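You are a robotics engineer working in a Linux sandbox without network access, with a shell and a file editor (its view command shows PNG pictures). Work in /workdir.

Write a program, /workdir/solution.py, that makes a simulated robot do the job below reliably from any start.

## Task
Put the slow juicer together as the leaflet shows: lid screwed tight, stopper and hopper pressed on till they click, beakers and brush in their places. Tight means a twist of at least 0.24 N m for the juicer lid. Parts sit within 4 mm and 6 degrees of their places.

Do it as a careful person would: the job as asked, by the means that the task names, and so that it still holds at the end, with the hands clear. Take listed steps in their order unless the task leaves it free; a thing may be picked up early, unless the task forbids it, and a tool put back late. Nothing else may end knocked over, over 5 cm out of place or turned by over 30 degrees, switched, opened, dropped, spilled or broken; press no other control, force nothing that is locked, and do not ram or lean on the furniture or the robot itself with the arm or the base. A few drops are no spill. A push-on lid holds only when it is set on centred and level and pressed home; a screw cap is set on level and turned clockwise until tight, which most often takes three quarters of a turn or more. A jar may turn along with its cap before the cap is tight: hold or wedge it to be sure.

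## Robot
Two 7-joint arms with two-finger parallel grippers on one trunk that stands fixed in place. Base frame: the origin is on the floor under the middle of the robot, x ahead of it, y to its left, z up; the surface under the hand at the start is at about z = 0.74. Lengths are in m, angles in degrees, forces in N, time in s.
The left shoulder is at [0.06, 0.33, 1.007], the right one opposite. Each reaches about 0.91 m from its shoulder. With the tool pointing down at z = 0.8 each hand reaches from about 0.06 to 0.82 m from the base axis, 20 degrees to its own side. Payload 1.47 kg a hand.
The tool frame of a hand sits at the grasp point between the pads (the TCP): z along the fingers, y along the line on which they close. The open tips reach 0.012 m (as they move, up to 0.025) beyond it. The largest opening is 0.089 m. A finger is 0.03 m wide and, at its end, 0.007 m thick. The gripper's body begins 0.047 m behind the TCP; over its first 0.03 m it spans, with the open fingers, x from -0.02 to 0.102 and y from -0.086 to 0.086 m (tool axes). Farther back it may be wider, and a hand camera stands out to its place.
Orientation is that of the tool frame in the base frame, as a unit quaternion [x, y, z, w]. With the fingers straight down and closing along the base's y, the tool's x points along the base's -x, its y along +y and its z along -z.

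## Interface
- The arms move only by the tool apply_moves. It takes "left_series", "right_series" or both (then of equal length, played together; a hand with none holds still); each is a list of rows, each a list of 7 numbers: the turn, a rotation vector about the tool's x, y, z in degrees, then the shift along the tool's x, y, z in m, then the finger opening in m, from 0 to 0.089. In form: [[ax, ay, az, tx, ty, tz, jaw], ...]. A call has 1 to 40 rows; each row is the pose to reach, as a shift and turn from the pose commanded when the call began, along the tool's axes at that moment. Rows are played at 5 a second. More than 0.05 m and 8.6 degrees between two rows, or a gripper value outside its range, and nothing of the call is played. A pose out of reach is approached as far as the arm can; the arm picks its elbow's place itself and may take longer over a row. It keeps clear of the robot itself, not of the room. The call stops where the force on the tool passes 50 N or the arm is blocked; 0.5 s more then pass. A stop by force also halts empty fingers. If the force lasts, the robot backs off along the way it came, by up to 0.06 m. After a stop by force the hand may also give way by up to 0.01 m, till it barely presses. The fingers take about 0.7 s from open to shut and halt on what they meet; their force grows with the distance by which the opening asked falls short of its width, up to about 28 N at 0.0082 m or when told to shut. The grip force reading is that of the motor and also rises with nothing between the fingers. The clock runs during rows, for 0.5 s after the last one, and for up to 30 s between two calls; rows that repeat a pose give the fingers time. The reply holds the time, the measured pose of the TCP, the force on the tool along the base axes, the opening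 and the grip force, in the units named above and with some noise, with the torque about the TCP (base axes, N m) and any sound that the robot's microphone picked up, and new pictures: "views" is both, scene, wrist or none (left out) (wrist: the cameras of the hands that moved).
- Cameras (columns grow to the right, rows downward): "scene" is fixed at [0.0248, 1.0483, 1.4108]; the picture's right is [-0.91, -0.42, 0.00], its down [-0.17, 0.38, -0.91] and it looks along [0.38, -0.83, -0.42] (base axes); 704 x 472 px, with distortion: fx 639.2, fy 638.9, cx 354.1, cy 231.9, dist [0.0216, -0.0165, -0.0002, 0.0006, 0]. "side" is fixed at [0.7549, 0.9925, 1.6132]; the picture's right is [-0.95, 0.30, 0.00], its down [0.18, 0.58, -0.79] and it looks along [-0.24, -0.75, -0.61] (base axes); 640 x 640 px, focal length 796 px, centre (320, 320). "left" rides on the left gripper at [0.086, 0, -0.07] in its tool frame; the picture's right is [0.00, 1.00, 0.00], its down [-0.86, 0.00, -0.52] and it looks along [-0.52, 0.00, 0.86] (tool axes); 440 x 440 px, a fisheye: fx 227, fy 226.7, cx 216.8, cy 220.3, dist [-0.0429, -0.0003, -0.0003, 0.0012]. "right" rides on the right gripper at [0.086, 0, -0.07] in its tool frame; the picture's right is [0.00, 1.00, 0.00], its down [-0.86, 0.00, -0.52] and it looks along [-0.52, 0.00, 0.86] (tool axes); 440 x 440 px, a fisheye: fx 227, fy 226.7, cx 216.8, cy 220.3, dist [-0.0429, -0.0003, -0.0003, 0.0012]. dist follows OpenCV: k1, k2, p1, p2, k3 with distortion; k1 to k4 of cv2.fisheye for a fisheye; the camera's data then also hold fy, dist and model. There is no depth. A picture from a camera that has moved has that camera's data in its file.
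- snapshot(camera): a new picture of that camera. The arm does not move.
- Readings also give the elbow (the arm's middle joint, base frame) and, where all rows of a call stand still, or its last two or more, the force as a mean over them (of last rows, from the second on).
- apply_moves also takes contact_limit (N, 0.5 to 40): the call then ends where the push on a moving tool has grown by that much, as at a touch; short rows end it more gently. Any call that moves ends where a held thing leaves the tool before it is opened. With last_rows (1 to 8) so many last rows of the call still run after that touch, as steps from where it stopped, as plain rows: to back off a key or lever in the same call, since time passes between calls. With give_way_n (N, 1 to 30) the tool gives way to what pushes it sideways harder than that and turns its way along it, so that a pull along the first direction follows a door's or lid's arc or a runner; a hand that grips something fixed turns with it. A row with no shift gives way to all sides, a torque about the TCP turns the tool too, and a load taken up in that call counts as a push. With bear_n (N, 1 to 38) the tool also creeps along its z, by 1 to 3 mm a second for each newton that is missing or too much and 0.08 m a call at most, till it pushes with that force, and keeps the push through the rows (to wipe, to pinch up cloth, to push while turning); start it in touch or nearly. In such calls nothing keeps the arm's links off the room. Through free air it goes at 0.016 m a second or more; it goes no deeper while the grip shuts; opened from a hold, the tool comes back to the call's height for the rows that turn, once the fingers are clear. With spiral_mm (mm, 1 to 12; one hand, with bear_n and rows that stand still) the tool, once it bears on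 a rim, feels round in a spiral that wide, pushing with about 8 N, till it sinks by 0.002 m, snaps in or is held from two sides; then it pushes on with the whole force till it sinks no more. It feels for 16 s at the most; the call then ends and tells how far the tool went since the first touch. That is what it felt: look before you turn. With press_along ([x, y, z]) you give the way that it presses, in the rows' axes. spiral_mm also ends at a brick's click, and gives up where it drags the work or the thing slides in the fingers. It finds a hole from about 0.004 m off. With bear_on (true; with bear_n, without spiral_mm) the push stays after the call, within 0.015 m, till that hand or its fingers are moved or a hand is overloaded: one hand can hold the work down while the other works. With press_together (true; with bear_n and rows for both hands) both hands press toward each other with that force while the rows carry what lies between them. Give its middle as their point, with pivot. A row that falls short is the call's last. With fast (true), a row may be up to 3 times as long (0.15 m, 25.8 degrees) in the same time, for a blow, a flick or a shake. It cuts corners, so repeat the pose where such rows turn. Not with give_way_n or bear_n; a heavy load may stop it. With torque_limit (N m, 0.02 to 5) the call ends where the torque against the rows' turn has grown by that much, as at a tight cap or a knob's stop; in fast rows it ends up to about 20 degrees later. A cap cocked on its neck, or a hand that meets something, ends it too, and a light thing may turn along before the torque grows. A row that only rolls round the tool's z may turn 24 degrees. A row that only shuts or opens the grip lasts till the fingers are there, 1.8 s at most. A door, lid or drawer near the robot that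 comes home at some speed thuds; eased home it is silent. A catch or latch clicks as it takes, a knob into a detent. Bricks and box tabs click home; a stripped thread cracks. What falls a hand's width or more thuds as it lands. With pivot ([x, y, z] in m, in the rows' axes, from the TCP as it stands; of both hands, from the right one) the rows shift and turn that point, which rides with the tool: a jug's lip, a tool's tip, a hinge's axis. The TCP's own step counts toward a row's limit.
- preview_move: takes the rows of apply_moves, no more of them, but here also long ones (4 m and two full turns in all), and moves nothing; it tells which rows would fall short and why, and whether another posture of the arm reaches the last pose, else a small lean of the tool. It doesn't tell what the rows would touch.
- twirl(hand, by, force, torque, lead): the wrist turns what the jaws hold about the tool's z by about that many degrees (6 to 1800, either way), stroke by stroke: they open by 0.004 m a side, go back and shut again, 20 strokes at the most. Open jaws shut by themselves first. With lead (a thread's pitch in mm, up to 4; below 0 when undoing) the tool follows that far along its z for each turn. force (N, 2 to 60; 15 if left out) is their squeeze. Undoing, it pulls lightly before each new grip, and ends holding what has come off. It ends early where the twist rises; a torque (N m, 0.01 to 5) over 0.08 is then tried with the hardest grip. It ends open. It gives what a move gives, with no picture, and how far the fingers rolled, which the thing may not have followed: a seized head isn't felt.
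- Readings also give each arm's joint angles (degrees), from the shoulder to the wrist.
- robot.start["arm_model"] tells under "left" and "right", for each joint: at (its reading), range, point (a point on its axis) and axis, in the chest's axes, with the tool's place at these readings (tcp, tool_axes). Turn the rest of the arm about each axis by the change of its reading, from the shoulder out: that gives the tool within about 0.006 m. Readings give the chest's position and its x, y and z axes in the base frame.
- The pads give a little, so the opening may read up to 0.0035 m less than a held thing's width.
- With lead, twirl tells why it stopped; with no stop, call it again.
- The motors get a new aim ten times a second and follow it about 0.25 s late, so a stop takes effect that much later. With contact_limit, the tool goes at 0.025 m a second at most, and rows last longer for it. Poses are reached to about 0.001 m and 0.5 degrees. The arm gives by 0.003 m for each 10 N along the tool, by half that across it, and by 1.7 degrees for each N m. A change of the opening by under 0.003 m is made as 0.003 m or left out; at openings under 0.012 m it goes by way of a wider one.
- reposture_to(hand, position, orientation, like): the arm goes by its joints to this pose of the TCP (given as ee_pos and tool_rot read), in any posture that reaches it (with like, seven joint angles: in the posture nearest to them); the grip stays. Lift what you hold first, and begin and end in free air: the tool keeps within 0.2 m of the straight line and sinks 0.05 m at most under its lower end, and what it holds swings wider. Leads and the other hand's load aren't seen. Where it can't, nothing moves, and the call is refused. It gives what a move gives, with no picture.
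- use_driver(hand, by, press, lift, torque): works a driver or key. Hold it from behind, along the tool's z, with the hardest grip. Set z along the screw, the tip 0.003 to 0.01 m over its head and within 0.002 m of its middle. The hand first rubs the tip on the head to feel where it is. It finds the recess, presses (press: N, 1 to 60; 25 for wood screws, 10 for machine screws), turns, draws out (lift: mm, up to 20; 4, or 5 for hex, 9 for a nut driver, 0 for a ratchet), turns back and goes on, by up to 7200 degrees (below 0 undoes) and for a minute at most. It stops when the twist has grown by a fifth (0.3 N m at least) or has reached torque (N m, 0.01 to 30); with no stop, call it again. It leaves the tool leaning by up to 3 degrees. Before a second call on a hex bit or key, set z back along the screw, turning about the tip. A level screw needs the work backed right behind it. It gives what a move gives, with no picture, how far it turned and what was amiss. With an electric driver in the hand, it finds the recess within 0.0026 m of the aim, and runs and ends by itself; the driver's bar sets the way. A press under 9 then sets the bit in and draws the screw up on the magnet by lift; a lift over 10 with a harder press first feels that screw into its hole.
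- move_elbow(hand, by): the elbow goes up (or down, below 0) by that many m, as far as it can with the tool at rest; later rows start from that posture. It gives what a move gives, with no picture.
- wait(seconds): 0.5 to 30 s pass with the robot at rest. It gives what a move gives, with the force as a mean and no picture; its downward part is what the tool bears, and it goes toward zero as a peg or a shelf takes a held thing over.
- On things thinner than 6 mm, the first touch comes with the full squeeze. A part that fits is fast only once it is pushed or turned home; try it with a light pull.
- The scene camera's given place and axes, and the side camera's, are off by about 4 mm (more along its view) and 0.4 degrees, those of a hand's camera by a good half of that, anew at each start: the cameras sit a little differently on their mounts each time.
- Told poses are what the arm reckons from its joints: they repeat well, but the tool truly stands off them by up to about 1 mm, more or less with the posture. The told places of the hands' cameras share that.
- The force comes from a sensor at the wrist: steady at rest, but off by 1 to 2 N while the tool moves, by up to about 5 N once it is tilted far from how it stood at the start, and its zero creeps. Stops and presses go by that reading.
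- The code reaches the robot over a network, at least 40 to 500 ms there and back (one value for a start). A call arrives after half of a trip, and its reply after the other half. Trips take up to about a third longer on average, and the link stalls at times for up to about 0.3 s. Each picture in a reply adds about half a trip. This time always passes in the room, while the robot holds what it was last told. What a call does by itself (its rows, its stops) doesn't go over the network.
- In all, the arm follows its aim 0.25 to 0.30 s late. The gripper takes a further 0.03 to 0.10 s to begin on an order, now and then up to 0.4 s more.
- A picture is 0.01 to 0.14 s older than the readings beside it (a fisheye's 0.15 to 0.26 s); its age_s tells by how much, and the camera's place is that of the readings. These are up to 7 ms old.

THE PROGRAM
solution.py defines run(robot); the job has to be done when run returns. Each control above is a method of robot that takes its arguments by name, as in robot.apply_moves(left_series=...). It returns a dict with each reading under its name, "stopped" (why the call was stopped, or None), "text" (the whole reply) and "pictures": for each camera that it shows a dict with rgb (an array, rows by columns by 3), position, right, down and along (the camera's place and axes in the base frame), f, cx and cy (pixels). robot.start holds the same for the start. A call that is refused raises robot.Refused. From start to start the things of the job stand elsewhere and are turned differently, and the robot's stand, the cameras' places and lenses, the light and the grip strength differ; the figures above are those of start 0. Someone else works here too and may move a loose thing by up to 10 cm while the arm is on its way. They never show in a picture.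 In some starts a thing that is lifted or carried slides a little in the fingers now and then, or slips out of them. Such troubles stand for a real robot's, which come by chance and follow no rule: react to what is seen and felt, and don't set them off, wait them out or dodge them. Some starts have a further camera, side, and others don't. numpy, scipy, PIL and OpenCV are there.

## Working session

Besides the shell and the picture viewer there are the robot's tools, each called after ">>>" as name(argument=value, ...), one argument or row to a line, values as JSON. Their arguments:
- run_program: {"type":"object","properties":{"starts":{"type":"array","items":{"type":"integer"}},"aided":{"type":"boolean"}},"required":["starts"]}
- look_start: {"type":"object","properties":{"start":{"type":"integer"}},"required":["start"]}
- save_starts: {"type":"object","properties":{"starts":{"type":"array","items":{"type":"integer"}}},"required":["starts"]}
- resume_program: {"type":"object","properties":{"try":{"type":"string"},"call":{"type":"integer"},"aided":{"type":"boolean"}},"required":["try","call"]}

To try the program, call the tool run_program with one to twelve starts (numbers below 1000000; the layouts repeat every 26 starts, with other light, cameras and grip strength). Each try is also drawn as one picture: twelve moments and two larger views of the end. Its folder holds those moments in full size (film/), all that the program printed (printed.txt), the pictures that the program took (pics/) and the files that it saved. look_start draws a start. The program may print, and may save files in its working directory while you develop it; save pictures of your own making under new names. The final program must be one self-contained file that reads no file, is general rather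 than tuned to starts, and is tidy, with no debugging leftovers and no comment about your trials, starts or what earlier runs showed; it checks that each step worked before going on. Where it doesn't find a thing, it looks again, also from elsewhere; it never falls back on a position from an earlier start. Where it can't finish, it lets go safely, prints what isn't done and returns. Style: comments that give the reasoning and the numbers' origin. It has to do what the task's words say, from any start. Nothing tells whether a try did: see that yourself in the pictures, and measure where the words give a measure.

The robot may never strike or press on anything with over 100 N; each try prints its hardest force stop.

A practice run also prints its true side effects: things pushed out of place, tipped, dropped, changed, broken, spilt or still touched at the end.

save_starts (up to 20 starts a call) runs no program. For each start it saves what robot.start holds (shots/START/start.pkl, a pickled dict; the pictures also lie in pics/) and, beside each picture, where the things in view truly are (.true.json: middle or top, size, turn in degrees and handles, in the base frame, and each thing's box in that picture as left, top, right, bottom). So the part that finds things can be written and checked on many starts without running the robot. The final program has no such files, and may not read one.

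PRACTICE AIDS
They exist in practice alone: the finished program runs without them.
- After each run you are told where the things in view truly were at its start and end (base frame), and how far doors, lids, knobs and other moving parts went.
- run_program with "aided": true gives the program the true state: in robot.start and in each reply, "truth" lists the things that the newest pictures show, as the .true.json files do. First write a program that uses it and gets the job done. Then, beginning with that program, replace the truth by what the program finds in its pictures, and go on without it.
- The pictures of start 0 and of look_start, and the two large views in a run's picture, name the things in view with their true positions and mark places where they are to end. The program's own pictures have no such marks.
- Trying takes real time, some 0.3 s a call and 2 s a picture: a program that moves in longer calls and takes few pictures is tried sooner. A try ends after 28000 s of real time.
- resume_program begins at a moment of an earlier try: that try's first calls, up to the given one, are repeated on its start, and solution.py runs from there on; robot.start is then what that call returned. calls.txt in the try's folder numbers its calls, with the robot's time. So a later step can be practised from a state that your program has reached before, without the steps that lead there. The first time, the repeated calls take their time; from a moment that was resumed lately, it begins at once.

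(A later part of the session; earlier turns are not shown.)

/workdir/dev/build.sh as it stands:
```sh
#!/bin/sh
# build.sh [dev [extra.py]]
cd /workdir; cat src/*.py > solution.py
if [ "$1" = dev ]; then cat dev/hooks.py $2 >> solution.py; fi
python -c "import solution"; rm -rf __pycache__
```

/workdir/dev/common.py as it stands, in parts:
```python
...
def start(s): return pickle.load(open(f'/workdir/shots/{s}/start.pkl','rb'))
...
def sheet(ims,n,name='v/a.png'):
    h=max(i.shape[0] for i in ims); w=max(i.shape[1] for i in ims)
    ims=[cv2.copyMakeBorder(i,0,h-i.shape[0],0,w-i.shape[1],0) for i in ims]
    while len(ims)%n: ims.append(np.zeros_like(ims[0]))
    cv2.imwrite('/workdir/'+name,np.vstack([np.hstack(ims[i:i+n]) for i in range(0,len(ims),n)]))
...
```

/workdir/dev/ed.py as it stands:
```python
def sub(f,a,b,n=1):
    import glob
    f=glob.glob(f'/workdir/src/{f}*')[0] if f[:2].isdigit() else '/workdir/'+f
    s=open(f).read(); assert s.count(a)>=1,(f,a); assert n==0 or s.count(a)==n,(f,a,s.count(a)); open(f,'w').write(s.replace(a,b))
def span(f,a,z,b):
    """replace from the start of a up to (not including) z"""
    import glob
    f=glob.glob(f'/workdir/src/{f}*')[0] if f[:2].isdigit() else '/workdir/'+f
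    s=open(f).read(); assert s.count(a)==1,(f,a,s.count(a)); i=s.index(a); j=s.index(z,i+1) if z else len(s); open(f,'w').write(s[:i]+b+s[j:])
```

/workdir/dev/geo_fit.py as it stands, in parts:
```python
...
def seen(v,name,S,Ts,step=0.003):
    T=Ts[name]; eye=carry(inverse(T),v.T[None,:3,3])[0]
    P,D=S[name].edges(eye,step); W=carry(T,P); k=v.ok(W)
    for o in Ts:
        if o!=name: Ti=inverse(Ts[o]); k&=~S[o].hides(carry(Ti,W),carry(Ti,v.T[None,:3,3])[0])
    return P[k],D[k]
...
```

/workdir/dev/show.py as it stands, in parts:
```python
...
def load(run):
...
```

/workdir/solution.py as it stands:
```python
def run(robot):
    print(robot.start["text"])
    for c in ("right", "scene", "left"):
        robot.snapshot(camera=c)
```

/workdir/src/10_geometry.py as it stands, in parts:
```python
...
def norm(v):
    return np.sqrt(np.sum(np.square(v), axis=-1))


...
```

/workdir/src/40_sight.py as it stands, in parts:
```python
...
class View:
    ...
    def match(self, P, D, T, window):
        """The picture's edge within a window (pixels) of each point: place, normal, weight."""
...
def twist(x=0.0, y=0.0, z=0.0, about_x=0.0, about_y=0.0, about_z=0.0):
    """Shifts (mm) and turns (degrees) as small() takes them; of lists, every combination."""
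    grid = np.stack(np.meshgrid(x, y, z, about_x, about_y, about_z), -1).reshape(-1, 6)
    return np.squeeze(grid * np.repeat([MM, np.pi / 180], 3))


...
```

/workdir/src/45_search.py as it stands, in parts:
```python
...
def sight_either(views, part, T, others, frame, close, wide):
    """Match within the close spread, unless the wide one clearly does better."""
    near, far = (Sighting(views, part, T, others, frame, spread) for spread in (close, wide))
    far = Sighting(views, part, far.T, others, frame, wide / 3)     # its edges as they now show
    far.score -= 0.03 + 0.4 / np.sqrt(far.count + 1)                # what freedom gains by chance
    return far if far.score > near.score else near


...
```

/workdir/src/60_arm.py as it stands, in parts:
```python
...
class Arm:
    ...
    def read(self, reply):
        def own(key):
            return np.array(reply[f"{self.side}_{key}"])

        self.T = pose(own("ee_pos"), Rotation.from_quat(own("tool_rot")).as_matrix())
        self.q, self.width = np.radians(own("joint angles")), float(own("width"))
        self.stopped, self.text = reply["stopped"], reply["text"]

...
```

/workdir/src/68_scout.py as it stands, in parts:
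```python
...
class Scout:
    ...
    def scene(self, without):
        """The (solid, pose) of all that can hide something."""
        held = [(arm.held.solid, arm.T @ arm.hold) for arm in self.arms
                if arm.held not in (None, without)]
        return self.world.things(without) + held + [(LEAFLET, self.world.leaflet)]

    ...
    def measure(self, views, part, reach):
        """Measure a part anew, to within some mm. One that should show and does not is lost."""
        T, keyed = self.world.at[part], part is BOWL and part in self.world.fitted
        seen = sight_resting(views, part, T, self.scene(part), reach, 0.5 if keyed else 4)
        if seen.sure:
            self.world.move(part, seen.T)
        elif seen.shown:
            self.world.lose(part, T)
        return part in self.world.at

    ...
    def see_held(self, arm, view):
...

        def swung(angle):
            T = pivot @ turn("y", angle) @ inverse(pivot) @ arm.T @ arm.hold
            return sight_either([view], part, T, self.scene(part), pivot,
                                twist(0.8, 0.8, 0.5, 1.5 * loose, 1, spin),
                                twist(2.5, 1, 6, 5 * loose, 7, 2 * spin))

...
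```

```bash
cd /workdir && export OMP_NUM_THREADS=1 && dev/build.sh && python - <<'EOF'
import sys,glob,json; sys.path.insert(0,'/workdir/dev')
import cv2, numpy as np
from common import sheet
fs=[f for f in sorted(glob.glob('/workdir/runs/052_start410/pics/*.png')) if f.endswith(('left.png','right.png'))]
for i,f in enumerate(fs[10:40],10): print(i,f.split('/')[-1],json.load(open(f[:-4]+'.json'))['position'],end='; ')
ims=[]
for f in fs[23:38]:
    im=cv2.imread(f)[::-1,::-1][110:260,145:295]; im=cv2.resize(im,None,fx=2,fy=2,interpolation=cv2.INTER_CUBIC); im=(255*(im/255.)**0.7).astype(np.uint8); cv2.putText(im,f.split('/')[-1],(4,16),0,0.6,(0,255,0)); ims.append(im)
sheet(ims,5)
EOF
```

```text
10 041_left.png [0.7977, -0.0036, 0.9652]; 11 049_left.png [0.6214, 0.0267, 0.9317]; 12 057_left.png [0.615, 0.0346, 0.9488]; 13 065_right.png [0.4648, -0.3347, 0.9418]; 14 073_right.png [0.6336, -0.1858, 0.912]; 15 081_right.png [0.6326, -0.1847, 0.9295]; 16 088_right.png [0.4881, 0.1241, 0.9415]; 17 091_right.png [0.4869, 0.1257, 0.8918]; 18 099_right.png [0.6323, 0.0077, 0.9491]; 19 107_right.png [0.6308, 0.0087, 0.9608]; 20 114_left.png [0.6984, 0.3026, 0.9512]; 21 117_left.png [0.6957, 0.3028, 0.919]; 22 124_left.png [0.6747, 0.0355, 1.0451]; 23 132_left.png [0.6746, 0.0339, 1.0242]; 24 138_right.png [0.8175, -0.0663, 0.972]; 25 142_right.png [0.8168, -0.0636, 0.9054]; 26 149_right.png [0.59, 0.1192, 1.0193]; 27 153_right.png [0.4393, 0.1596, 0.9135]; 28 162_right.png [0.4181, 0.0877, 0.9497]; 29 165_right.png [0.425, 0.0862, 0.8872]; 30 172_right.png [0.5909, -0.0246, 1.0004]; 31 175_right.png [0.4625, 0.1712, 0.9018]; 32 184_right.png [0.4423, 0.2132, 0.9601]; 33 187_right.png [0.3341, 0.1044, 0.9602]; 34 194_left.png [0.5688, 0.166, 0.9607]; 35 197_left.png [0.2368, 0.2864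, 0.9608]; 36 200_left.png [0.4409, 0.4039, 0.9611]; 37 205_left.png [0.5955, 0.1823, 0.8825]; 38 208_left.png [0.5958, 0.1783, 0.8065]; 39 215_left.png [0.585, 0.0694, 1.0369]; 
```

View /workdir/v/a.png

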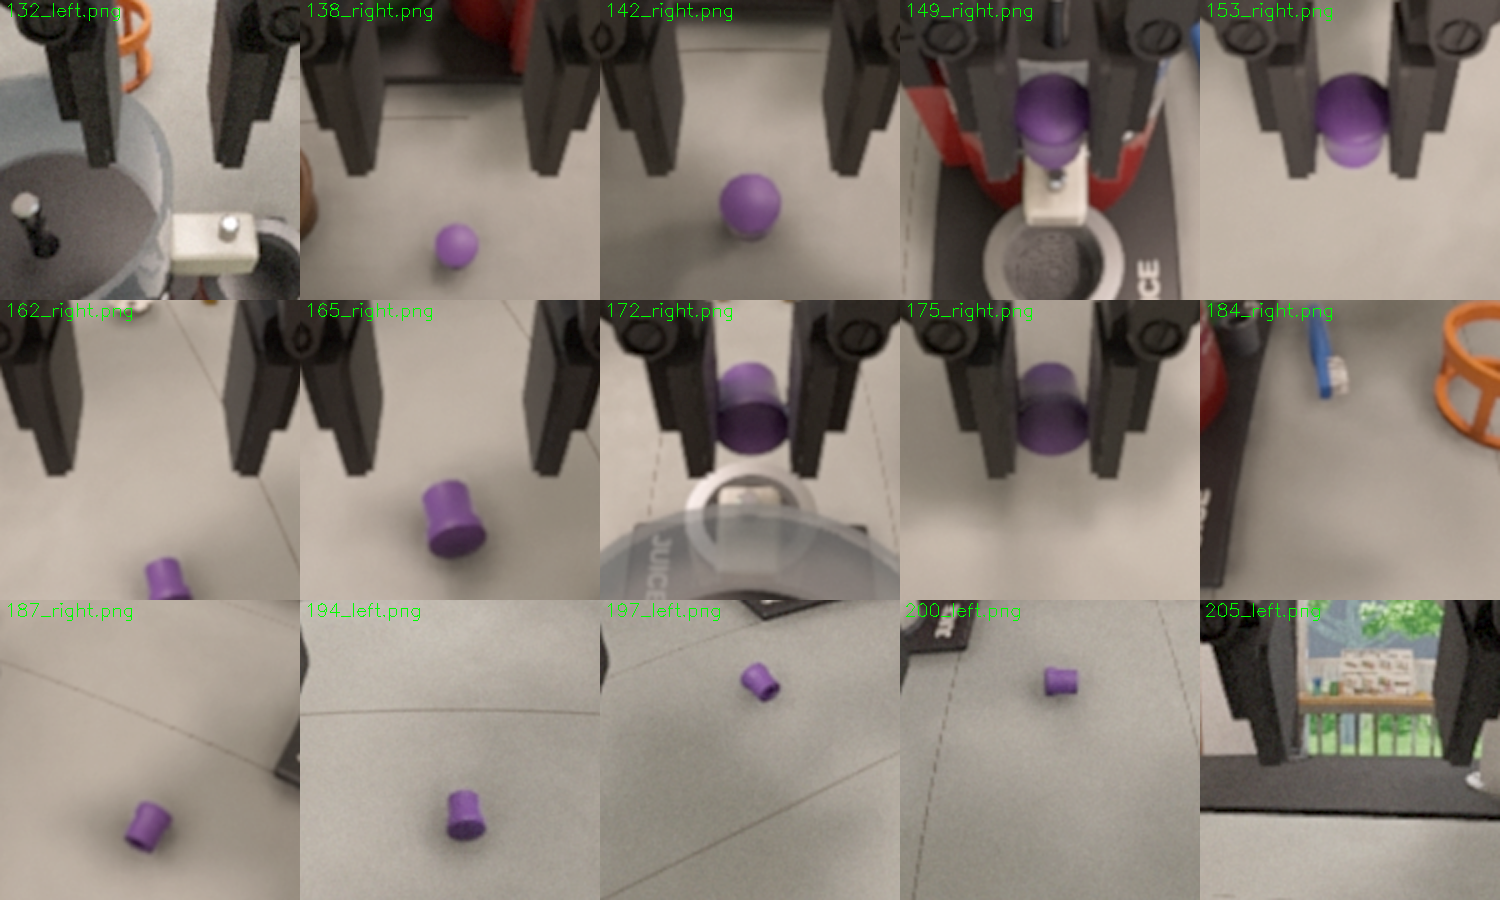

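```bash
cd /workdir && export OMP_NUM_THREADS=1 && python - <<'EOF'
import glob,re,numpy as np
rows=[]
for f in sorted(glob.glob('runs/0[2-5]*/printed.txt')):
    prev=''
    for l in open(f):
        m=re.match(r'\s+swung spout stopper s=(\S+) n=(\d+) (UNSURE )?c=.*tilt=(\S+) \| err=\[(.*)\] tyaw=\S+ ttilt=(\d+) d=(\S+)',l)
        if m and 'swung' not in prev:
            e=np.array(m[5].split(),float); rows.append((f[5:17],float(m[1]),int(m[2]),bool(m[3]),float(m[4]),e,int(m[6]),float(m[7])))
        prev=l
print(len(rows),'unsure',sum(r[3] for r in rows))
print('score pct',np.percentile([r[1] for r in rows],[2,10,25,50,90]))
print('d pct',np.percentile([r[7] for r in rows],[25,50,75,90,97]))
for r in rows:
    if r[3] or r[7]>3 or np.linalg.norm(r[5])>3.5: print(r[0],'s',r[1],'n',r[2],'UNSURE'*r[3],'tilt',r[4],'ttilt',r[6],'err',r[5],'d',r[7])
print()
# all accepted gross swings, any part
for f in sorted(glob.glob('runs/0[2-5]*/printed.txt')):
    L=open(f).read().split('\n'); i=0
    while i<len(L):
        if 'swung' in L[i] and i+6<len(L) and all('swung' in L[i+k] for k in range(7)):
            g=[re.match(r'\s+swung (.*) s=(\S+) n=(\d+).*tilt=(\S+) \|.*ttilt=(\d+)',x) for x in L[i:i+7]]
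            if all(g):
                b=max(g[1:],key=lambda m:float(m[2])*(int(m[3])>=15)); print(f[5:17],g[0][1],'nominal',g[0][2],g[0][3],'tilt',g[0][4],'| best',b[2],b[3],'tilt',b[4],'| true tilt',b[5])
            i+=7
        else: i+=1
EOF
```

```text
71 unsure 2
score pct [0.398 0.48  0.525 0.6   0.81 ]
d pct [0.35 0.7  1.3  1.9  2.39]
021_start7/p s 0.94 n 9 UNSURE tilt 0.2 ttilt 0 err [ 0.7  0.4 -0.4] d 0.1
046_start317 s 0.38 n 40 UNSURE tilt 0.3 ttilt 0 err [ 0.4 -0.2 -0.8] d 0.1
046_start317 s 0.61 n 29  tilt 0.3 ttilt 31 err [ 0.2  3.5 -7.8] d 0.3
048_start318 s 0.66 n 30  tilt 3.7 ttilt 0 err [-0.9 -3.2  6.4] d 7.0
048_start318 s 0.76 n 25  tilt 2.9 ttilt 4 err [-0.7 -0.  -0.9] d 8.0

021_start10/ cleaning brush nominal 0.36 158 tilt 0.5 | best 0.41 140 tilt 16.6 | true tilt 6
021_start12/ cleaning brush nominal 0.35 120 tilt 1.4 | best 0.40 117 tilt 26.3 | true tilt 6
021_start7/p spout stopper nominal 0.94 9 tilt 0.2 | best 0.96 19 tilt 36.4 | true tilt 0
029_start28/ strainer cone nominal 0.29 418 tilt 79.0 | best 0.32 219 tilt 119.8 | true tilt 78
046_start315 cleaning brush nominal 0.32 198 tilt 91.1 | best 0.59 99 tilt 83.7 | true tilt 93
046_start316 pulp beaker nominal 0.28 105 tilt 100.2 | best 0.55 255 tilt 31.5 | true tilt 82
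046_start317 spout stopper nominal 0.38 40 tilt 0.3 | best 0.55 27 tilt 36.1 | true tilt 0
047_start320 cleaning brush nominal 0.38 166 tilt 1.0 | best 0.51 94 tilt 54.0 | true tilt 179
048_start306 cleaning brush nominal 0.36 184 tilt 45.0 | best 0.50 106 tilt 14.7 | true tilt 136
048_start320 cleaning brush nominal 0.33 163 tilt 1.2 | best 0.53 103 tilt 15.9 | true tilt 3
```

```bash
cd /workdir; grep -c "swung" runs/0[01]*/printed.txt | grep -v ":0" | tr '\n' ' ' | cut -c1-400; echo; grep -h "swung" runs/*/printed.txt | grep -v UNSURE | awk '{d=$NF; sub("d=","",d); if (d+0>5) print}' | cut -c1-150 | head -30
```

```text
  swung food pusher s=0.75 n=106 c=[ 596.5  -18.2 1088.9] yaw=1.0 tilt=4.0 | err=[ 0.5 -1.2  4.9] tyaw=-166.0 ttilt=0 d=6.0
  swung food pusher s=0.77 n=215 c=[ 592.3  -21.1 1083.3] yaw=-103.5 tilt=3.0 | err=[ 0.3 -0.1  0.3] tyaw=-71.0 ttilt=3 d=5.9
  swung food pusher s=0.72 n=110 c=[ 585.5  -23.4 1088.2] yaw=7.7 tilt=3.8 | err=[ 0.5 -0.4  5.2] tyaw=-111.0 ttilt=0 d=5.5
  swung food pusher s=0.73 n=109 c=[ 584.1  -23.4 1088.9] yaw=23.0 tilt=4.0 | err=[0.1 0.6 4.9] tyaw=-97.0 ttilt=0 d=5.8
  swung food pusher s=0.73 n=108 c=[ 583.   -23.2 1088.7] yaw=22.9 tilt=4.3 | err=[0.  0.8 4.7] tyaw=-99.0 ttilt=0 d=6.0
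  swung food pusher s=0.73 n=106 c=[ 585.6  -25.2 1089.3] yaw=22.8 tilt=4.3 | err=[-0.4  0.8  5.3] tyaw=-99.0 ttilt=0 d=6.3
  swung cleaning brush s=0.34 n=159 c=[536.1 -81.1 834.3] yaw=4.5 tilt=47.8 | err=[ 5.1 -3.1  2.3] tyaw=5.0 ttilt=6 d=15.0
  swung cleaning brush s=0.40 n=173 c=[532.6 -80.7 830.8] yaw=3.4 tilt=17.8 | err=[ 1.6 -2.7 -1.2] tyaw=5.0 ttilt=6 d=22.8
  swung cleaning brush s=0.41 n=140 c=[533.1 -80.6 832.4] yaw=1.2 tilt=16.6 | err=[ 2.1 -2.6  0.4] tyaw=5.0 ttilt=6 d=5.1
  swung cleaning brush s=0.32 n=162 c=[530.1 -80.9 837.4] yaw=-0.5 tilt=11.2 | err=[-0.9 -2.9  5.4] tyaw=5.0 ttilt=6 d=9.0
  swung cleaning brush s=0.38 n=155 c=[527.7 -82.7 834.5] yaw=-4.2 tilt=39.6 | err=[-3.3 -4.7  2.5] tyaw=5.0 ttilt=6 d=10.5
  swung juice beaker s=0.80 n=217 c=[572.7  90.4 794.4] yaw=-15.7 tilt=2.4 | err=[-0.3  0.4  1.4] tyaw=104.0 ttilt=2 d=20.1
  swung cleaning brush s=0.36 n=139 c=[540.8 -81.6 819. ] yaw=8.1 tilt=48.7 | err=[-1.2 -1.6  7. ] tyaw=8.0 ttilt=6 d=9.8
  swung cleaning brush s=0.40 n=117 c=[540.2 -80.7 816.9] yaw=7.6 tilt=26.3 | err=[-1.8 -0.7  4.9] tyaw=8.0 ttilt=6 d=13.0
  swung cleaning brush s=0.34 n=135 c=[532.5 -84.2 802.4] yaw=-4.0 tilt=71.5 | err=[-9.5 -4.2 -9.6] tyaw=8.0 ttilt=6 d=17.7
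  swung spout stopper s=0.80 n=18 c=[591.4  42.2 891. ] yaw=-4.4 tilt=27.9 | err=[ 0.4 -2.8  4. ] tyaw=12.0 ttilt=0 d=5.4
  swung pulp beaker s=0.79 n=210 c=[ 589.2 -220.9  809.4] yaw=60.2 tilt=7.6 | err=[-0.8  0.1  0.4] tyaw=-74.0 ttilt=8 d=8.5
  swung juice beaker s=0.76 n=124 c=[420.3 226.3 799.5] yaw=60.0 tilt=89.2 | err=[-1.7  1.3 -0.5] tyaw=32.0 ttilt=89 d=6.1
  swung juice beaker s=0.71 n=217 c=[605.1  70.5 814.4] yaw=-122.6 tilt=1.1 | err=[ 9.1 12.5 21.4] tyaw=-16.0 ttilt=0 d=6.0
  swung juice beaker s=0.56 n=102 c=[356.8  84.5 799.2] yaw=-120.2 tilt=3.7 | err=[ 5.8  7.5 13.2] tyaw=-13.0 ttilt=1 d=12.3
  swung wiper frame s=0.76 n=639 c=[416.6 189.5 825.6] yaw=-69.2 tilt=89.7 | err=[-0.4 -0.5 -0.4] tyaw=-29.0 ttilt=90 d=5.2
  swung pulp beaker s=0.82 n=210 c=[ 583.1 -141.3  795.5] yaw=-15.4 tilt=0.3 | err=[ 0.1 -1.3  1.5] tyaw=175.0 ttilt=0 d=17.7
  swung strainer cone s=0.73 n=367 c=[585.8 -49.  967.2] yaw=-0.6 tilt=0.3 | err=[-0.2 -1.   0.2] tyaw=3.0 ttilt=0 d=5.7
  swung cleaning brush s=0.58 n=153 c=[532.5 -68.4 859.6] yaw=-3.8 tilt=7.8 | err=[ 3.5 -0.4  1.6] tyaw=0.0 ttilt=1 d=6.1
  swung juicer lid s=0.83 n=175 c=[405.7 196.1 818.4] yaw=75.1 tilt=119.4 | err=[ 0.7  1.1 -0.6] tyaw=-60.0 ttilt=120 d=8.5
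  swung juice beaker s=0.76 n=218 c=[585.4  53.3 795. ] yaw=-17.0 tilt=9.7 | err=[0.4 0.3 4. ] tyaw=171.0 ttilt=11 d=17.1
  swung pulp beaker s=0.80 n=214 c=[ 573.3 -135.2  793.5] yaw=-32.2 tilt=1.4 | err=[ 0.3 -1.2  1.5] tyaw=165.0 ttilt=2 d=21.8
  swung cleaning brush s=0.67 n=156 c=[514.5 -90.2 860.5] yaw=-2.7 tilt=0.3 | err=[-2.5 -0.2  3.5] tyaw=-2.0 ttilt=0 d=5.7
  swung auger s=0.57 n=38 c=[581.6 -22.1 902.2] yaw=-145.8 tilt=0.4 | err=[-0.4  0.9 -0.8] tyaw=-133.0 ttilt=0 d=5.7
  swung juice beaker s=0.80 n=204 c=[ 577.4 -117.2  794.3] yaw=9.3 tilt=1.2 | err=[0.4 0.8 1.3] tyaw=54.0 ttilt=2 d=18.7
```

```bash
cd /workdir && export OMP_NUM_THREADS=1 && cat > /tmp/e.py <<'EOF'
exec(open('/workdir/dev/ed.py').read())
span('68','''
        def swung(angle):''','''        if seen.sure:
            arm.hold''','''        seen = sight_either([view], part, arm.T @ arm.hold, self.scene(part), pivot,
                            twist(0.8, 0.8, 0.5, 1.5 * loose, 1, spin),
                            twist(2.5, 1, 6, 5 * loose, 7, 2 * spin))
''')
EOF
python /tmp/e.py; grep -n -A16 "def see_held" src/68_scout.py; dev/build.sh && awk 'length>100' solution.py | wc -l && md5sum solution.py && cp solution.py dev/final_055.txt
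```

```text
188:    def see_held(self, arm, view):
189-        """Measure how the part sits in the fingers.
190-
191-        It can slide, swing and spin between the pads; only one held by its wall can tip sideways.
192-        """
193-        part, loose = arm.held, arm.grip.by_wall
194-        pitch = np.degrees(np.arctan2(arm.hold[0, 2], arm.hold[2, 2]))
195-        pivot = arm.T @ arm.grip.pivot @ turn("y", pitch)
196-        spin = 2 if loose or part.period else 0
197-        seen = sight_either([view], part, arm.T @ arm.hold, self.scene(part), pivot,
198-                            twist(0.8, 0.8, 0.5, 1.5 * loose, 1, spin),
199-                            twist(2.5, 1, 6, 5 * loose, 7, 2 * spin))
200-        if seen.sure:
201-            arm.hold = inverse(arm.T) @ seen.T
202-
203-    # -- parts in their places
204-
0
c7551b8d4d74f7365a14cfe4ddf99aab  solution.py
```

>>> run_program(
  starts=[411,412,413,414,415,416],
)

```text
start 411: the program ran to its end; ended at 941 s after 423 calls; force stops 1, the hardest at 50 N; side effects: none; picture: runs/055_start411/film.png
truly, at the start (base frame, m): juicer base middle [0.587, -0.025, 0.815], turned -93.0 degrees; juice beaker middle [0.753, -0.037, 0.775], turned 28.0 degrees; pulp beaker middle [0.447, -0.222, 0.775], turned 60.0 degrees; foam sieve middle [0.332, 0.01, 0.753], turned 136.0 degrees; juicing bowl middle [0.504, 0.246, 0.771], turned 171.0 degrees; wiper frame middle [0.388, -0.382, 0.77], turned 71.0 degrees; strainer cone middle [0.567, -0.249, 0.775], turned -105.0 degrees; auger middle [0.729, -0.17, 0.782], turned 98.0 degrees; food pusher middle [0.743, -0.402, 0.788], turned 135.0 degrees; cleaning brush middle [0.468, -0.055, 0.748], turned 6.0 degrees; spout stopper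 middle [0.756, 0.151, 0.751], turned -126.0 degrees; juicer lid middle [0.624, -0.381, 0.787], turned 94.0 degrees; juicer hopper middle [0.703, 0.245, 0.761], turned 31.0 degrees
truly, at the end (base frame, m): juicer base middle [0.587, -0.025, 0.815], turned -93.0 degrees; juice beaker middle [0.591, 0.072, 0.787], turned -77.0 degrees; pulp beaker middle [0.584, -0.121, 0.787], turned 81.0 degrees; foam sieve middle [0.591, 0.071, 0.817], turned 103.0 degrees; juicing bowl middle [0.596, -0.023, 0.876], turned -93.0 degrees; wiper frame middle [0.585, -0.023, 0.888], turned 88.0 degrees; strainer cone middle [0.586, -0.024, 0.893], turned -93.0 degrees; auger middle [0.586, -0.023, 0.903], turned 116.0 degrees; food pusher middle [0.587, -0.024, 0.998], turned 157.0 degrees; cleaning brush middle [0.528, -0.078, 0.808], turned -94.0 degrees; spout stopper middle [0.591, 0.05, 0.878], turned -158.0 degrees; juicer lid middle [0.587, -0.024, 0.945], turned -43.0 degrees; juicer hopper middle [0.587, -0.024, 0.999], turned 30.0 degrees; bee guard middle [0.555, 0.415, 0.748], turned 90.0 degrees; bee guard middle [0.625, 0.415, 0.748], turned 90.0 degrees
Setback: the juicer hopper is not where it was
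The juicer is put together.

start 412: the program ran to its end; ended at 894 s after 392 calls; force stops 0; side effects: none; picture: runs/055_start412/film.png
truly, at the start (base frame, m): juicer base middle [0.583, -0.115, 0.815], turned -89.0 degrees; juice beaker middle [0.337, -0.103, 0.775], turned -113.0 degrees; pulp beaker middle [0.731, -0.278, 0.775], turned -140.0 degrees; foam sieve middle [0.434, 0.16, 0.753], turned 92.0 degrees; juicing bowl middle [0.63, 0.154, 0.771], turned -94.0 degrees; wiper frame middle [0.321, -0.224, 0.77], turned -77.0 degrees; strainer cone middle [0.434, -0.448, 0.775], turned 153.0 degrees; auger middle [0.741, -0.105, 0.782], turned -36.0 degrees; food pusher middle [0.696, -0.394, 0.788], turned -135.0 degrees; cleaning brush middle [0.437, -0.101, 0.748], turned -2.0 degrees; spout stopper middle [0.758, 0.22, 0.751], turned 41.0 degrees; juicer lid middle [0.701, -0.527, 0.787], turned 72.0 degrees; juicer hopper middle [0.76, 0.085, 0.761], turned 90.0 degrees; feeder flower middle [0.485, 0.315, 0.746], turned -44.0 degrees; bee guard middle [0.555, 0.315, 0.748], turned 90.0 degrees; bee guard middle [0.625, 0.315, 0.748], turned 90.0 degrees
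truly, at the end (base frame, m): juicer base middle [0.583, -0.115, 0.815], turned -89.0 degrees; juice beaker middle [0.582, -0.019, 0.787], turned -96.0 degrees; pulp beaker middle [0.586, -0.211, 0.787], turned -139.0 degrees; foam sieve middle [0.582, -0.019, 0.817], turned 64.0 degrees; juicing bowl middle [0.594, -0.113, 0.876], turned -88.0 degrees; wiper frame middle [0.584, -0.114, 0.888], turned -88.0 degrees; strainer cone middle [0.584, -0.115, 0.893], turned 156.0 degrees; auger middle [0.585, -0.115, 0.903], turned -38.0 degrees; food pusher middle [0.585, -0.114, 0.998], turned -137.0 degrees; cleaning brush middle [0.528, -0.172, 0.808], turned -89.0 degrees; spout stopper middle [0.582, -0.041, 0.878], turned 15.0 degrees; juicer lid middle [0.585, -0.114, 0.944], turned -103.0 degrees; juicer hopper middle [0.585, -0.114, 0.999], turned 88.0 degrees; feeder flower middle [0.485, 0.315, 0.746], turned -44.0 degrees; feeder flower middle [0.485, 0.385, 0.746], turned -67.0 degrees; feeder flower middle [0.485, 0.455, 0.746], turned -90.0 degrees
Setback: the auger is not in its place
The juicer is put together.

start 413: the program ran to its end; ended at 904 s after 362 calls; force stops 0; side effects: none; picture: runs/055_start413/film.png
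truly, at the start (base frame, m): juicer base middle [0.59, -0.03, 0.815], turned -90.0 degrees; juice beaker middle [0.412, 0.285, 0.775], turned -13.0 degrees; pulp beaker middle [0.357, -0.07, 0.775], turned -151.0 degrees; foam sieve middle [0.379, 0.104, 0.753], turned -34.0 degrees; juicing bowl middle [0.585, 0.239, 0.771], turned -119.0 degrees; wiper frame middle [0.467, -0.385, 0.77], turned 156.0 degrees; strainer cone middle [0.621, -0.241, 0.775], turned -101.0 degrees; auger middle [0.732, -0.197, 0.782], turned 106.0 degrees; food pusher middle [0.439, -0.227, 0.788], turned 138.0 degrees; cleaning brush middle [0.455, -0.093, 0.748], turned 8.0 degrees; spout stopper middle [0.774, -0.104, 0.751], turned -142.0 degrees; juicer lid middle [0.637, -0.366, 0.787], turned -2.0 degrees; juicer hopper middle [0.75, 0.185, 0.761], turned 102.0 degrees; feeder flower middle [0.485, 0.415, 0.746], turned -44.0 degrees; bee guard middle [0.555, 0.415, 0.748], turned 90.0 degrees; bee guard middle [0.625, 0.415, 0.748], turned 90.0 degrees
truly, at the end (base frame, m): juicer base middle [0.59, -0.03, 0.815], turned -90.0 degrees; juice beaker middle [0.589, 0.065, 0.787], turned -15.0 degrees; pulp beaker middle [0.589, -0.125, 0.787], turned -160.0 degrees; foam sieve middle [0.589, 0.065, 0.817], turned -63.0 degrees; juicing bowl middle [0.6, -0.029, 0.876], turned -88.0 degrees; wiper frame middle [0.59, -0.031, 0.888], turned -177.0 degrees; strainer cone middle [0.59, -0.031, 0.893], turned -101.0 degrees; auger middle [0.589, -0.029, 0.903], turned 102.0 degrees; food pusher middle [0.59, -0.031, 0.998], turned -113.0 degrees; cleaning brush middle [0.533, -0.086, 0.808], turned -90.0 degrees; spout stopper middle [0.589, 0.043, 0.878], turned -79.0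 degrees; juicer lid middle [0.591, -0.031, 0.945], turned -177.0 degrees; juicer hopper middle [0.591, -0.031, 0.999], turned 101.0 degrees; feeder flower middle [0.485, 0.415, 0.746], turned -44.0 degrees
The juicer is put together.

start 414: the program ran to its end; ended at 772 s after 346 calls; force stops 0; side effects: none; picture: runs/055_start414/film.png
truly, at the start (base frame, m): juicer base middle [0.609, -0.047, 0.815], turned -88.0 degrees; juice beaker middle [0.522, 0.194, 0.775], turned 97.0 degrees; pulp beaker middle [0.411, -0.152, 0.775], turned 83.0 degrees; foam sieve middle [0.507, 0.285, 0.753], turned -48.0 degrees; juicing bowl middle [0.646, 0.242, 0.771], turned -89.0 degrees; wiper frame middle [0.477, -0.402, 0.77], turned 178.0 degrees; strainer cone middle [0.599, -0.326, 0.775], turned -104.0 degrees; auger middle [0.756, -0.159, 0.782], turned 38.0 degrees; food pusher middle [0.747, 0.024, 0.788], turned 69.0 degrees; cleaning brush middle [0.474, 0.043, 0.748], turned -15.0 degrees; spout stopper middle [0.435, -0.062, 0.751], turned -59.0 degrees; juicer lid middle [0.724, -0.305, 0.787], turned 91.0 degrees; juicer hopper middle [0.798, 0.314, 0.761], turned -166.0 degrees
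truly, at the end (base frame, m): juicer base middle [0.609, -0.047, 0.815], turned -88.0 degrees; juice beaker middle [0.606, 0.049, 0.787], turned 100.0 degrees; pulp beaker middle [0.613, -0.142, 0.787], turned 110.0 degrees; foam sieve middle [0.607, 0.049, 0.817], turned -43.0 degrees; juicing bowl middle [0.62, -0.044, 0.876], turned -87.0 degrees; wiper frame middle [0.611, -0.047, 0.888], turned -179.0 degrees; strainer cone middle [0.61, -0.047, 0.893], turned -98.0 degrees; auger middle [0.611, -0.046, 0.903], turned 41.0 degrees; food pusher middle [0.611, -0.047, 0.998], turned 70.0 degrees; cleaning brush middle [0.555, -0.105, 0.808], turned -89.0 degrees; spout stopper middle [0.607, 0.028, 0.878], turned -41.0 degrees; juicer lid middle [0.611, -0.046, 0.944], turned -89.0 degrees; juicer hopper middle [0.611, -0.046, 0.999], turned -164.0 degrees; feeder flower middle [0.485, 0.415, 0.746], turned -44.0 degrees; feeder flower middle [0.485, 0.485, 0.746], turned -67.0 degrees; bee guard middle [0.555, 0.415, 0.748], turned 90.0 degrees
The juicer is put together.

start 415: the program ran to its end; ended at 956 s after 423 calls; force stops 0; side effects: none; picture: runs/055_start415/film.png
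truly, at the start (base frame, m): juicer base middle [0.574, -0.05, 0.815], turned -90.0 degrees; juice beaker middle [0.494, 0.215, 0.775], turned 75.0 degrees; pulp beaker middle [0.743, -0.034, 0.775], turned -147.0 degrees; foam sieve middle [0.427, 0.307, 0.753], turned 176.0 degrees; juicing bowl middle [0.678, 0.319, 0.771], turned 178.0 degrees; wiper frame middle [0.329, -0.359, 0.77], turned -53.0 degrees; strainer cone middle [0.544, -0.263, 0.775], turned -91.0 degrees; auger middle [0.732, -0.17, 0.782], turned 153.0 degrees; food pusher middle [0.775, -0.3, 0.788], turned -123.0 degrees; cleaning brush middle [0.435, -0.084, 0.748], turned 30.0 degrees; spout stopper middle [0.561, 0.19, 0.751], turned 14.0 degrees; juicer lid middle [0.667, -0.435, 0.787], turned -130.0 degrees; juicer hopper middle [0.733, 0.118, 0.761], turned 74.0 degrees; feeder flower middle [0.485, 0.415, 0.746], turned -44.0 degrees; bee guard middle [0.555, 0.415, 0.748], turned 90.0 degrees; bee guard middle [0.625, 0.415, 0.748], turned 90.0 degrees
truly, at the end (base frame, m): juicer base middle [0.574, -0.05, 0.815], turned -90.0 degrees; juice beaker middle [0.573, 0.046, 0.787], turned 82.0 degrees; pulp beaker middle [0.574, -0.145, 0.787], turned -134.0 degrees; foam sieve middle [0.573, 0.046, 0.817], turned 172.0 degrees; juicing bowl middle [0.584, -0.049, 0.876], turned -88.0 degrees; wiper frame middle [0.576, -0.051, 0.888], turned -88.0 degrees; strainer cone middle [0.574, -0.051, 0.893], turned -90.0 degrees; auger middle [0.572, -0.051, 0.903], turned 154.0 degrees; food pusher middle [0.576, -0.05, 0.998], turned -122.0 degrees; cleaning brush middle [0.518, -0.106, 0.808], turned -88.0 degrees; spout stopper middle [0.573, 0.023, 0.878], turned -13.0 degrees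; juicer lid middle [0.575, -0.051, 0.944], turned 78.0 degrees; juicer hopper middle [0.575, -0.051, 0.999], turned 68.0 degrees; feeder flower middle [0.485, 0.415, 0.746], turned -44.0 degrees; feeder flower middle [0.485, 0.485, 0.746], turned -67.0 degrees; bee guard middle [0.555, 0.415, 0.748], turned 90.0 degrees
Setback: the foam sieve is not where it was
The juicer is put together.

start 416: the program ran to its end; ended at 770 s after 342 calls; force stops 0; side effects: none; picture: runs/055_start416/film.png
truly, at the start (base frame, m): juicer base middle [0.579, -0.039, 0.815], turned -92.0 degrees; juice beaker middle [0.469, 0.188, 0.775], turned -171.0 degrees; pulp beaker middle [0.348, 0.05, 0.775], turned 163.0 degrees; foam sieve middle [0.368, 0.189, 0.753], turned -131.0 degrees; juicing bowl middle [0.626, 0.273, 0.771], turned 99.0 degrees; wiper frame middle [0.383, -0.282, 0.77], turned -125.0 degrees; strainer cone middle [0.543, -0.264, 0.775], turned -95.0 degrees; auger middle [0.723, -0.048, 0.782], turned 81.0 degrees; food pusher middle [0.506, -0.455, 0.788], turned -152.0 degrees; cleaning brush middle [0.445, 0.012, 0.748], turned 20.0 degrees; spout stopper middle [0.763, 0.274, 0.751], turned 85.0 degrees; juicer lid middle [0.738, -0.293, 0.787], turned -92.0 degrees; juicer hopper middle [0.76, 0.185, 0.761], turned 90.0 degrees
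truly, at the end (base frame, m): juicer base middle [0.579, -0.039, 0.815], turned -92.0 degrees; juice beaker middle [0.583, 0.056, 0.787], turned 162.0 degrees; pulp beaker middle [0.576, -0.135, 0.787], turned 132.0 degrees; foam sieve middle [0.584, 0.056, 0.817], turned -156.0 degrees; juicing bowl middle [0.589, -0.038, 0.876], turned -92.0 degrees; wiper frame middle [0.581, -0.04, 0.888], turned -91.0 degrees; strainer cone middle [0.58, -0.039, 0.893], turned -98.0 degrees; auger middle [0.579, -0.038, 0.903], turned 77.0 degrees; food pusher middle [0.58, -0.038, 0.998], turned -108.0 degrees; cleaning brush middle [0.52, -0.093, 0.808], turned -92.0 degrees; spout stopper middle [0.583, 0.035, 0.878], turned 39.0 degrees; juicer lid middle [0.58, -0.039, 0.944], turned 86.0 degrees; juicer hopper middle [0.58, -0.039, 0.999], turned 88.0 degrees; feeder flower middle [0.485, 0.415, 0.746], turned -44.0 degrees; feeder flower middle [0.485, 0.485, 0.746], turned -67.0 degrees; bee guard middle [0.555, 0.415, 0.748], turned 90.0 degrees
The juicer is put together.
```

```bash
cd /workdir && export OMP_NUM_THREADS=1
cat dev/forces.py | cut -c1-200; grep -v -E "^[0-9]+ [0-9.]+ s [a-z_]+$" runs/055_start411/calls.txt | head; python - <<'EOF'
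import json,glob
fs=[f for f in sorted(glob.glob('/workdir/runs/055_start411/pics/*.json')) if f.endswith(('left.json','right.json')) and '/000_' not in f]
L=[l.split() for l in open('/workdir/runs/055_start411/calls.txt')]
k=0; s=''; t0=0
for n,t,_,name in L:
    if name=='snapshot':
        p=json.load(open(fs[k]))['position']; s+=f"\n#{n} {fs[k][-10:-5].strip('_')[0]}({p[0]:.2f},{p[1]:.2f},{p[2]:.2f})"; k+=1
    elif name!='wait': s+=f" {name[0]}{float(t)-t0:.1f}"
    t0=float(t)
print(' |'.join(s.split('\n')[9:]))
EOF
```

```text
import sys,re,glob,numpy as np
for d in sorted(glob.glob(f'/workdir/runs/{sys.argv[1]}_start*/printed.txt')):
    for l in open(d):
        if (m:=re.search(r'F=(\[[^]]*\])',l)) and (np.linalg.norm(eval(m[1]))>float(sys.argv[2]) or re.search('passed its',l)): print(d.split('/')[-2],re.sub(r' q=\[[^]]*\]','',l.strip())[:250])
#31 r(0.79,-0.00,0.96) a3.7 a1.7 a2.0 a12.0 |#37 r(0.62,0.02,0.93) a1.3 a0.9 a2.4 a1.2 a1.4 |#44 r(0.61,0.03,0.95) a1.6 r2.4 r1.3 r3.0 |#50 l(0.59,0.20,0.96) a1.9 r1.1 r1.6 |#55 l(0.44,-0.14,0.94) a3.5 a1.8 a1.8 a9.4 |#61 l(0.54,-0.04,0.91) a1.2 a0.8 a2.5 a1.0 a1.4 |#68 l(0.54,-0.04,0.93) a1.8 r2.5 r2.3 a0.8 r2.3 r3.6 |#76 r(0.41,-0.03,0.94) a2.8 |#79 r(0.41,-0.03,0.89) a2.6 a1.8 a1.8 a14.5 |#85 r(0.63,-0.00,0.95) a1.0 a0.9 a2.8 a1.0 a1.4 |#92 r(0.63,-0.00,0.96) r3.8 r1.5 a1.2 r2.0 |#98 l(0.58,0.20,0.95) a2.1 |#101 l(0.58,0.20,0.92) a2.7 a1.2 a1.8 a15.5 |#107 l(0.64,0.06,1.04) a1.2 a0.9 a6.4 a1.0 a1.4 |#114 l(0.64,0.06,1.02) a1.7 r1.0 r2.5 |#119 l(0.70,0.25,0.93) a3.5 |#122 l(0.70,0.26,0.86) a2.7 a1.2 a1.8 a11.1 |#128 l(0.59,0.16,0.98) a0.9 a0.9 a2.7 a1.0 a1.4 |#135 l(0.60,0.17,0.99) r4.0 a1.5 r2.1 r2.7 a1.2 r3.1 a2.1 a2.2 a1.6 a2.0 a2.3 a1.6 a1.6 a2.1 a1.4 |#152 l(0.68,0.05,1.02) r2.9 a1.2 r2.5 r1.3 |#158 r(0.30,-0.43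,0.95) a3.6 a1.0 a1.8 a21.3 a1.7 |#165 r(0.52,-0.09,1.07) a1.4 a0.8 a5.8 a1.3 a1.4 |#172 r(0.52,-0.09,1.05) a2.9 r1.0 r2.3 |#177 r(0.49,-0.29,0.94) a3.0 a1.8 a1.8 a14.9 |#183 r(0.52,-0.08,1.08) a1.2 a1.9 a4.2 a1.0 a1.4 |#190 r(0.52,-0.08,1.05) a2.3 r1.0 r1.3 |#195 r(0.65,-0.21,0.95) a2.8 a1.2 a1.8 a15.4 |#201 r(0.52,-0.08,1.11) a1.3 a2.3 a4.9 a1.0 a1.4 |#208 r(0.52,-0.09,1.07) a2.8 r1.7 r1.7 |#213 r(0.54,-0.38,0.95) a3.5 a1.7 a1.9 a20.9 |#219 r(0.52,-0.08,1.13) a1.2 a2.2 a2.3 |#224 r(0.52,-0.08,1.07) a1.8 a5.1 a1.0 a1.4 |#230 r(0.52,-0.08,1.11) r2.5 |#233 r(0.54,-0.10,1.11) a2.7 t24.8 t12.2 a0.8 a1.6 |#240 r(0.60,-0.10,1.10) r4.6 r1.0 a1.2 r2.5 |#246 l(0.76,0.38,0.94) a3.2 |#249 l(0.76,0.38,0.88) a1.6 a1.4 a0.8 r2.4 |#255 l(0.75,0.25,0.96) r4.2 |#258 l(0.59,0.19,0.96) r6.2 |#261 l(0.58,0.45,0.96) r7.2 |#264 l(0.70,0.11,0.96) r5.7 r1.3 |#268 l(0.40,0.22,0.96) r14.5 r2.4 r2.4 a1.2 r2.5 r2.2 |#276 r(0.52,0.31,0.94) a3.2 |#279 r(0.52,0.31,0.88) a2.7 a1.0 a1.8 a16.8 |#285 r(0.50,0.07,1.12) a1.4 a0.8 a2.3 |#290 r(0.50,0.07,1.09) a2.1 a1.0 a1.4 |#295 r(0.47,0.07,1.12) a1.8 r1.9 |#299 r(0.63,0.05,1.14) a2.0 a2.7 a1.6 a1.6 a1.6 a2.1 a1.8 a2.3 a1.3 a1.5 |#311 r(0.63,0.05,1.14) a2.2 r1.0 r3.5 |#316 r(0.68,-0.31,0.93) a2.8 a1.2 a1.8 a23.8 a3.8 |#323 r(0.50,0.03,1.18) a1.2 a1.7 a6.3 a1.1 a1.4 |#330 r(0.49,0.04,1.14) a4.2 r2.2 r1.8 |#335 r(0.47,0.02,0.95) a3.7 |#338 r(0.47,0.02,0.88) a3.0 a2.0 a1.8 a7.1 |#344 r(0.35,-0.10,0.87) a4.9 a1.0 a1.4 a1.8 a1.2 r1.8 r3.1 |#353 r(0.37,-0.13,0.96) r4.8 |#356 r(0.37,-0.30,0.96) r3.4 r3.6 |#360 l(0.17,-0.06,0.96) r10.6 r1.1 |#364 l(0.51,-0.19,0.96) r2.8 |#367 l(0.38,0.05,0.96) a10.0 r2.7 |#371 l(0.35,-0.14,0.99) a4.2 |#374 l(0.35,-0.14,0.91) a2.9 a1.2 a1.8 a9.2 a1.4 |#381 l(0.39,-0.07,0.86) a1.4 a0.8 a4.6 a1.0 a1.5 |#388 l(0.36,-0.07,0.84) a1.6 r1.2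 r2.3 r2.3 a1.2 r3.2 r2.8 a2.9 a1.0 a3.8 a1.3 a1.4 |#402 r(0.36,-0.07,0.86) a3.0 r3.4 r1.6 r1.7 r2.3 r2.0 a1.2 r3.6 |#412 l(0.46,-0.01,1.15) r7.9 |#415 l(0.58,0.11,1.15) r5.1 a1.3 r2.0 r2.5 |#421 r(0.58,-0.25,1.15) r4.8 r2.0
```

View /workdir/runs/055_start411/film.png

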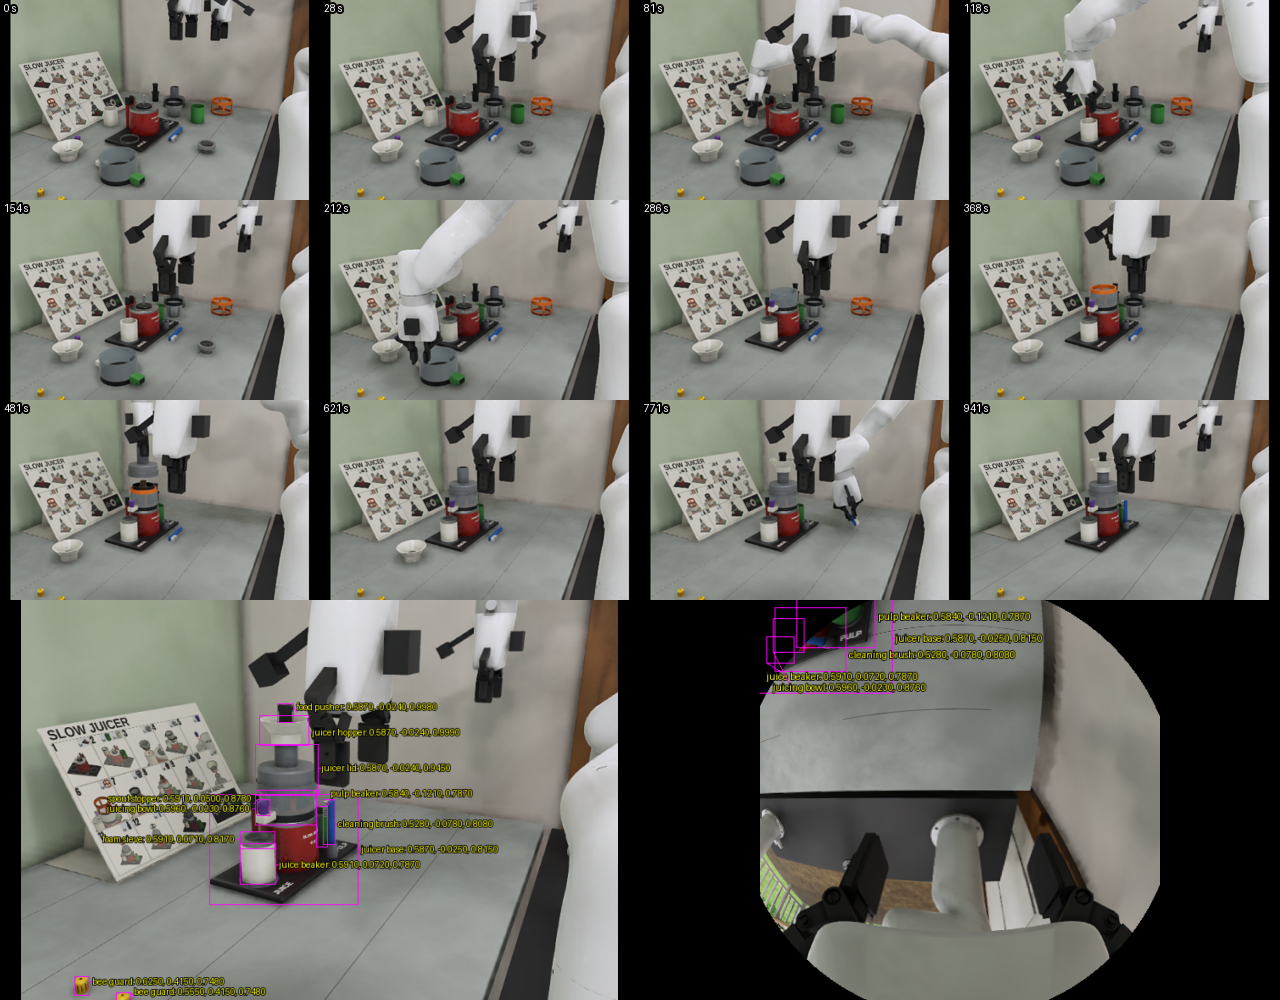

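```bash
cd /workdir && sed -n 300,310p runs/055_start411/calls.txt | tr '\n' ';'; cat > solution.py <<'EOF'
def run(robot):
    print("\n".join(l for l in robot.start["text"].split("\n") if not l.startswith(("left", "chest"))))
EOF
```

```text
300 670.2 s apply_moves;301 672.9 s apply_moves;302 674.5 s apply_moves;303 676.1 s apply_moves;304 677.7 s apply_moves;305 679.8 s apply_moves;306 681.6 s apply_moves;307 683.9 s apply_moves;308 685.2 s apply_moves;309 686.7 s apply_moves;310 687.8 s wait;
```

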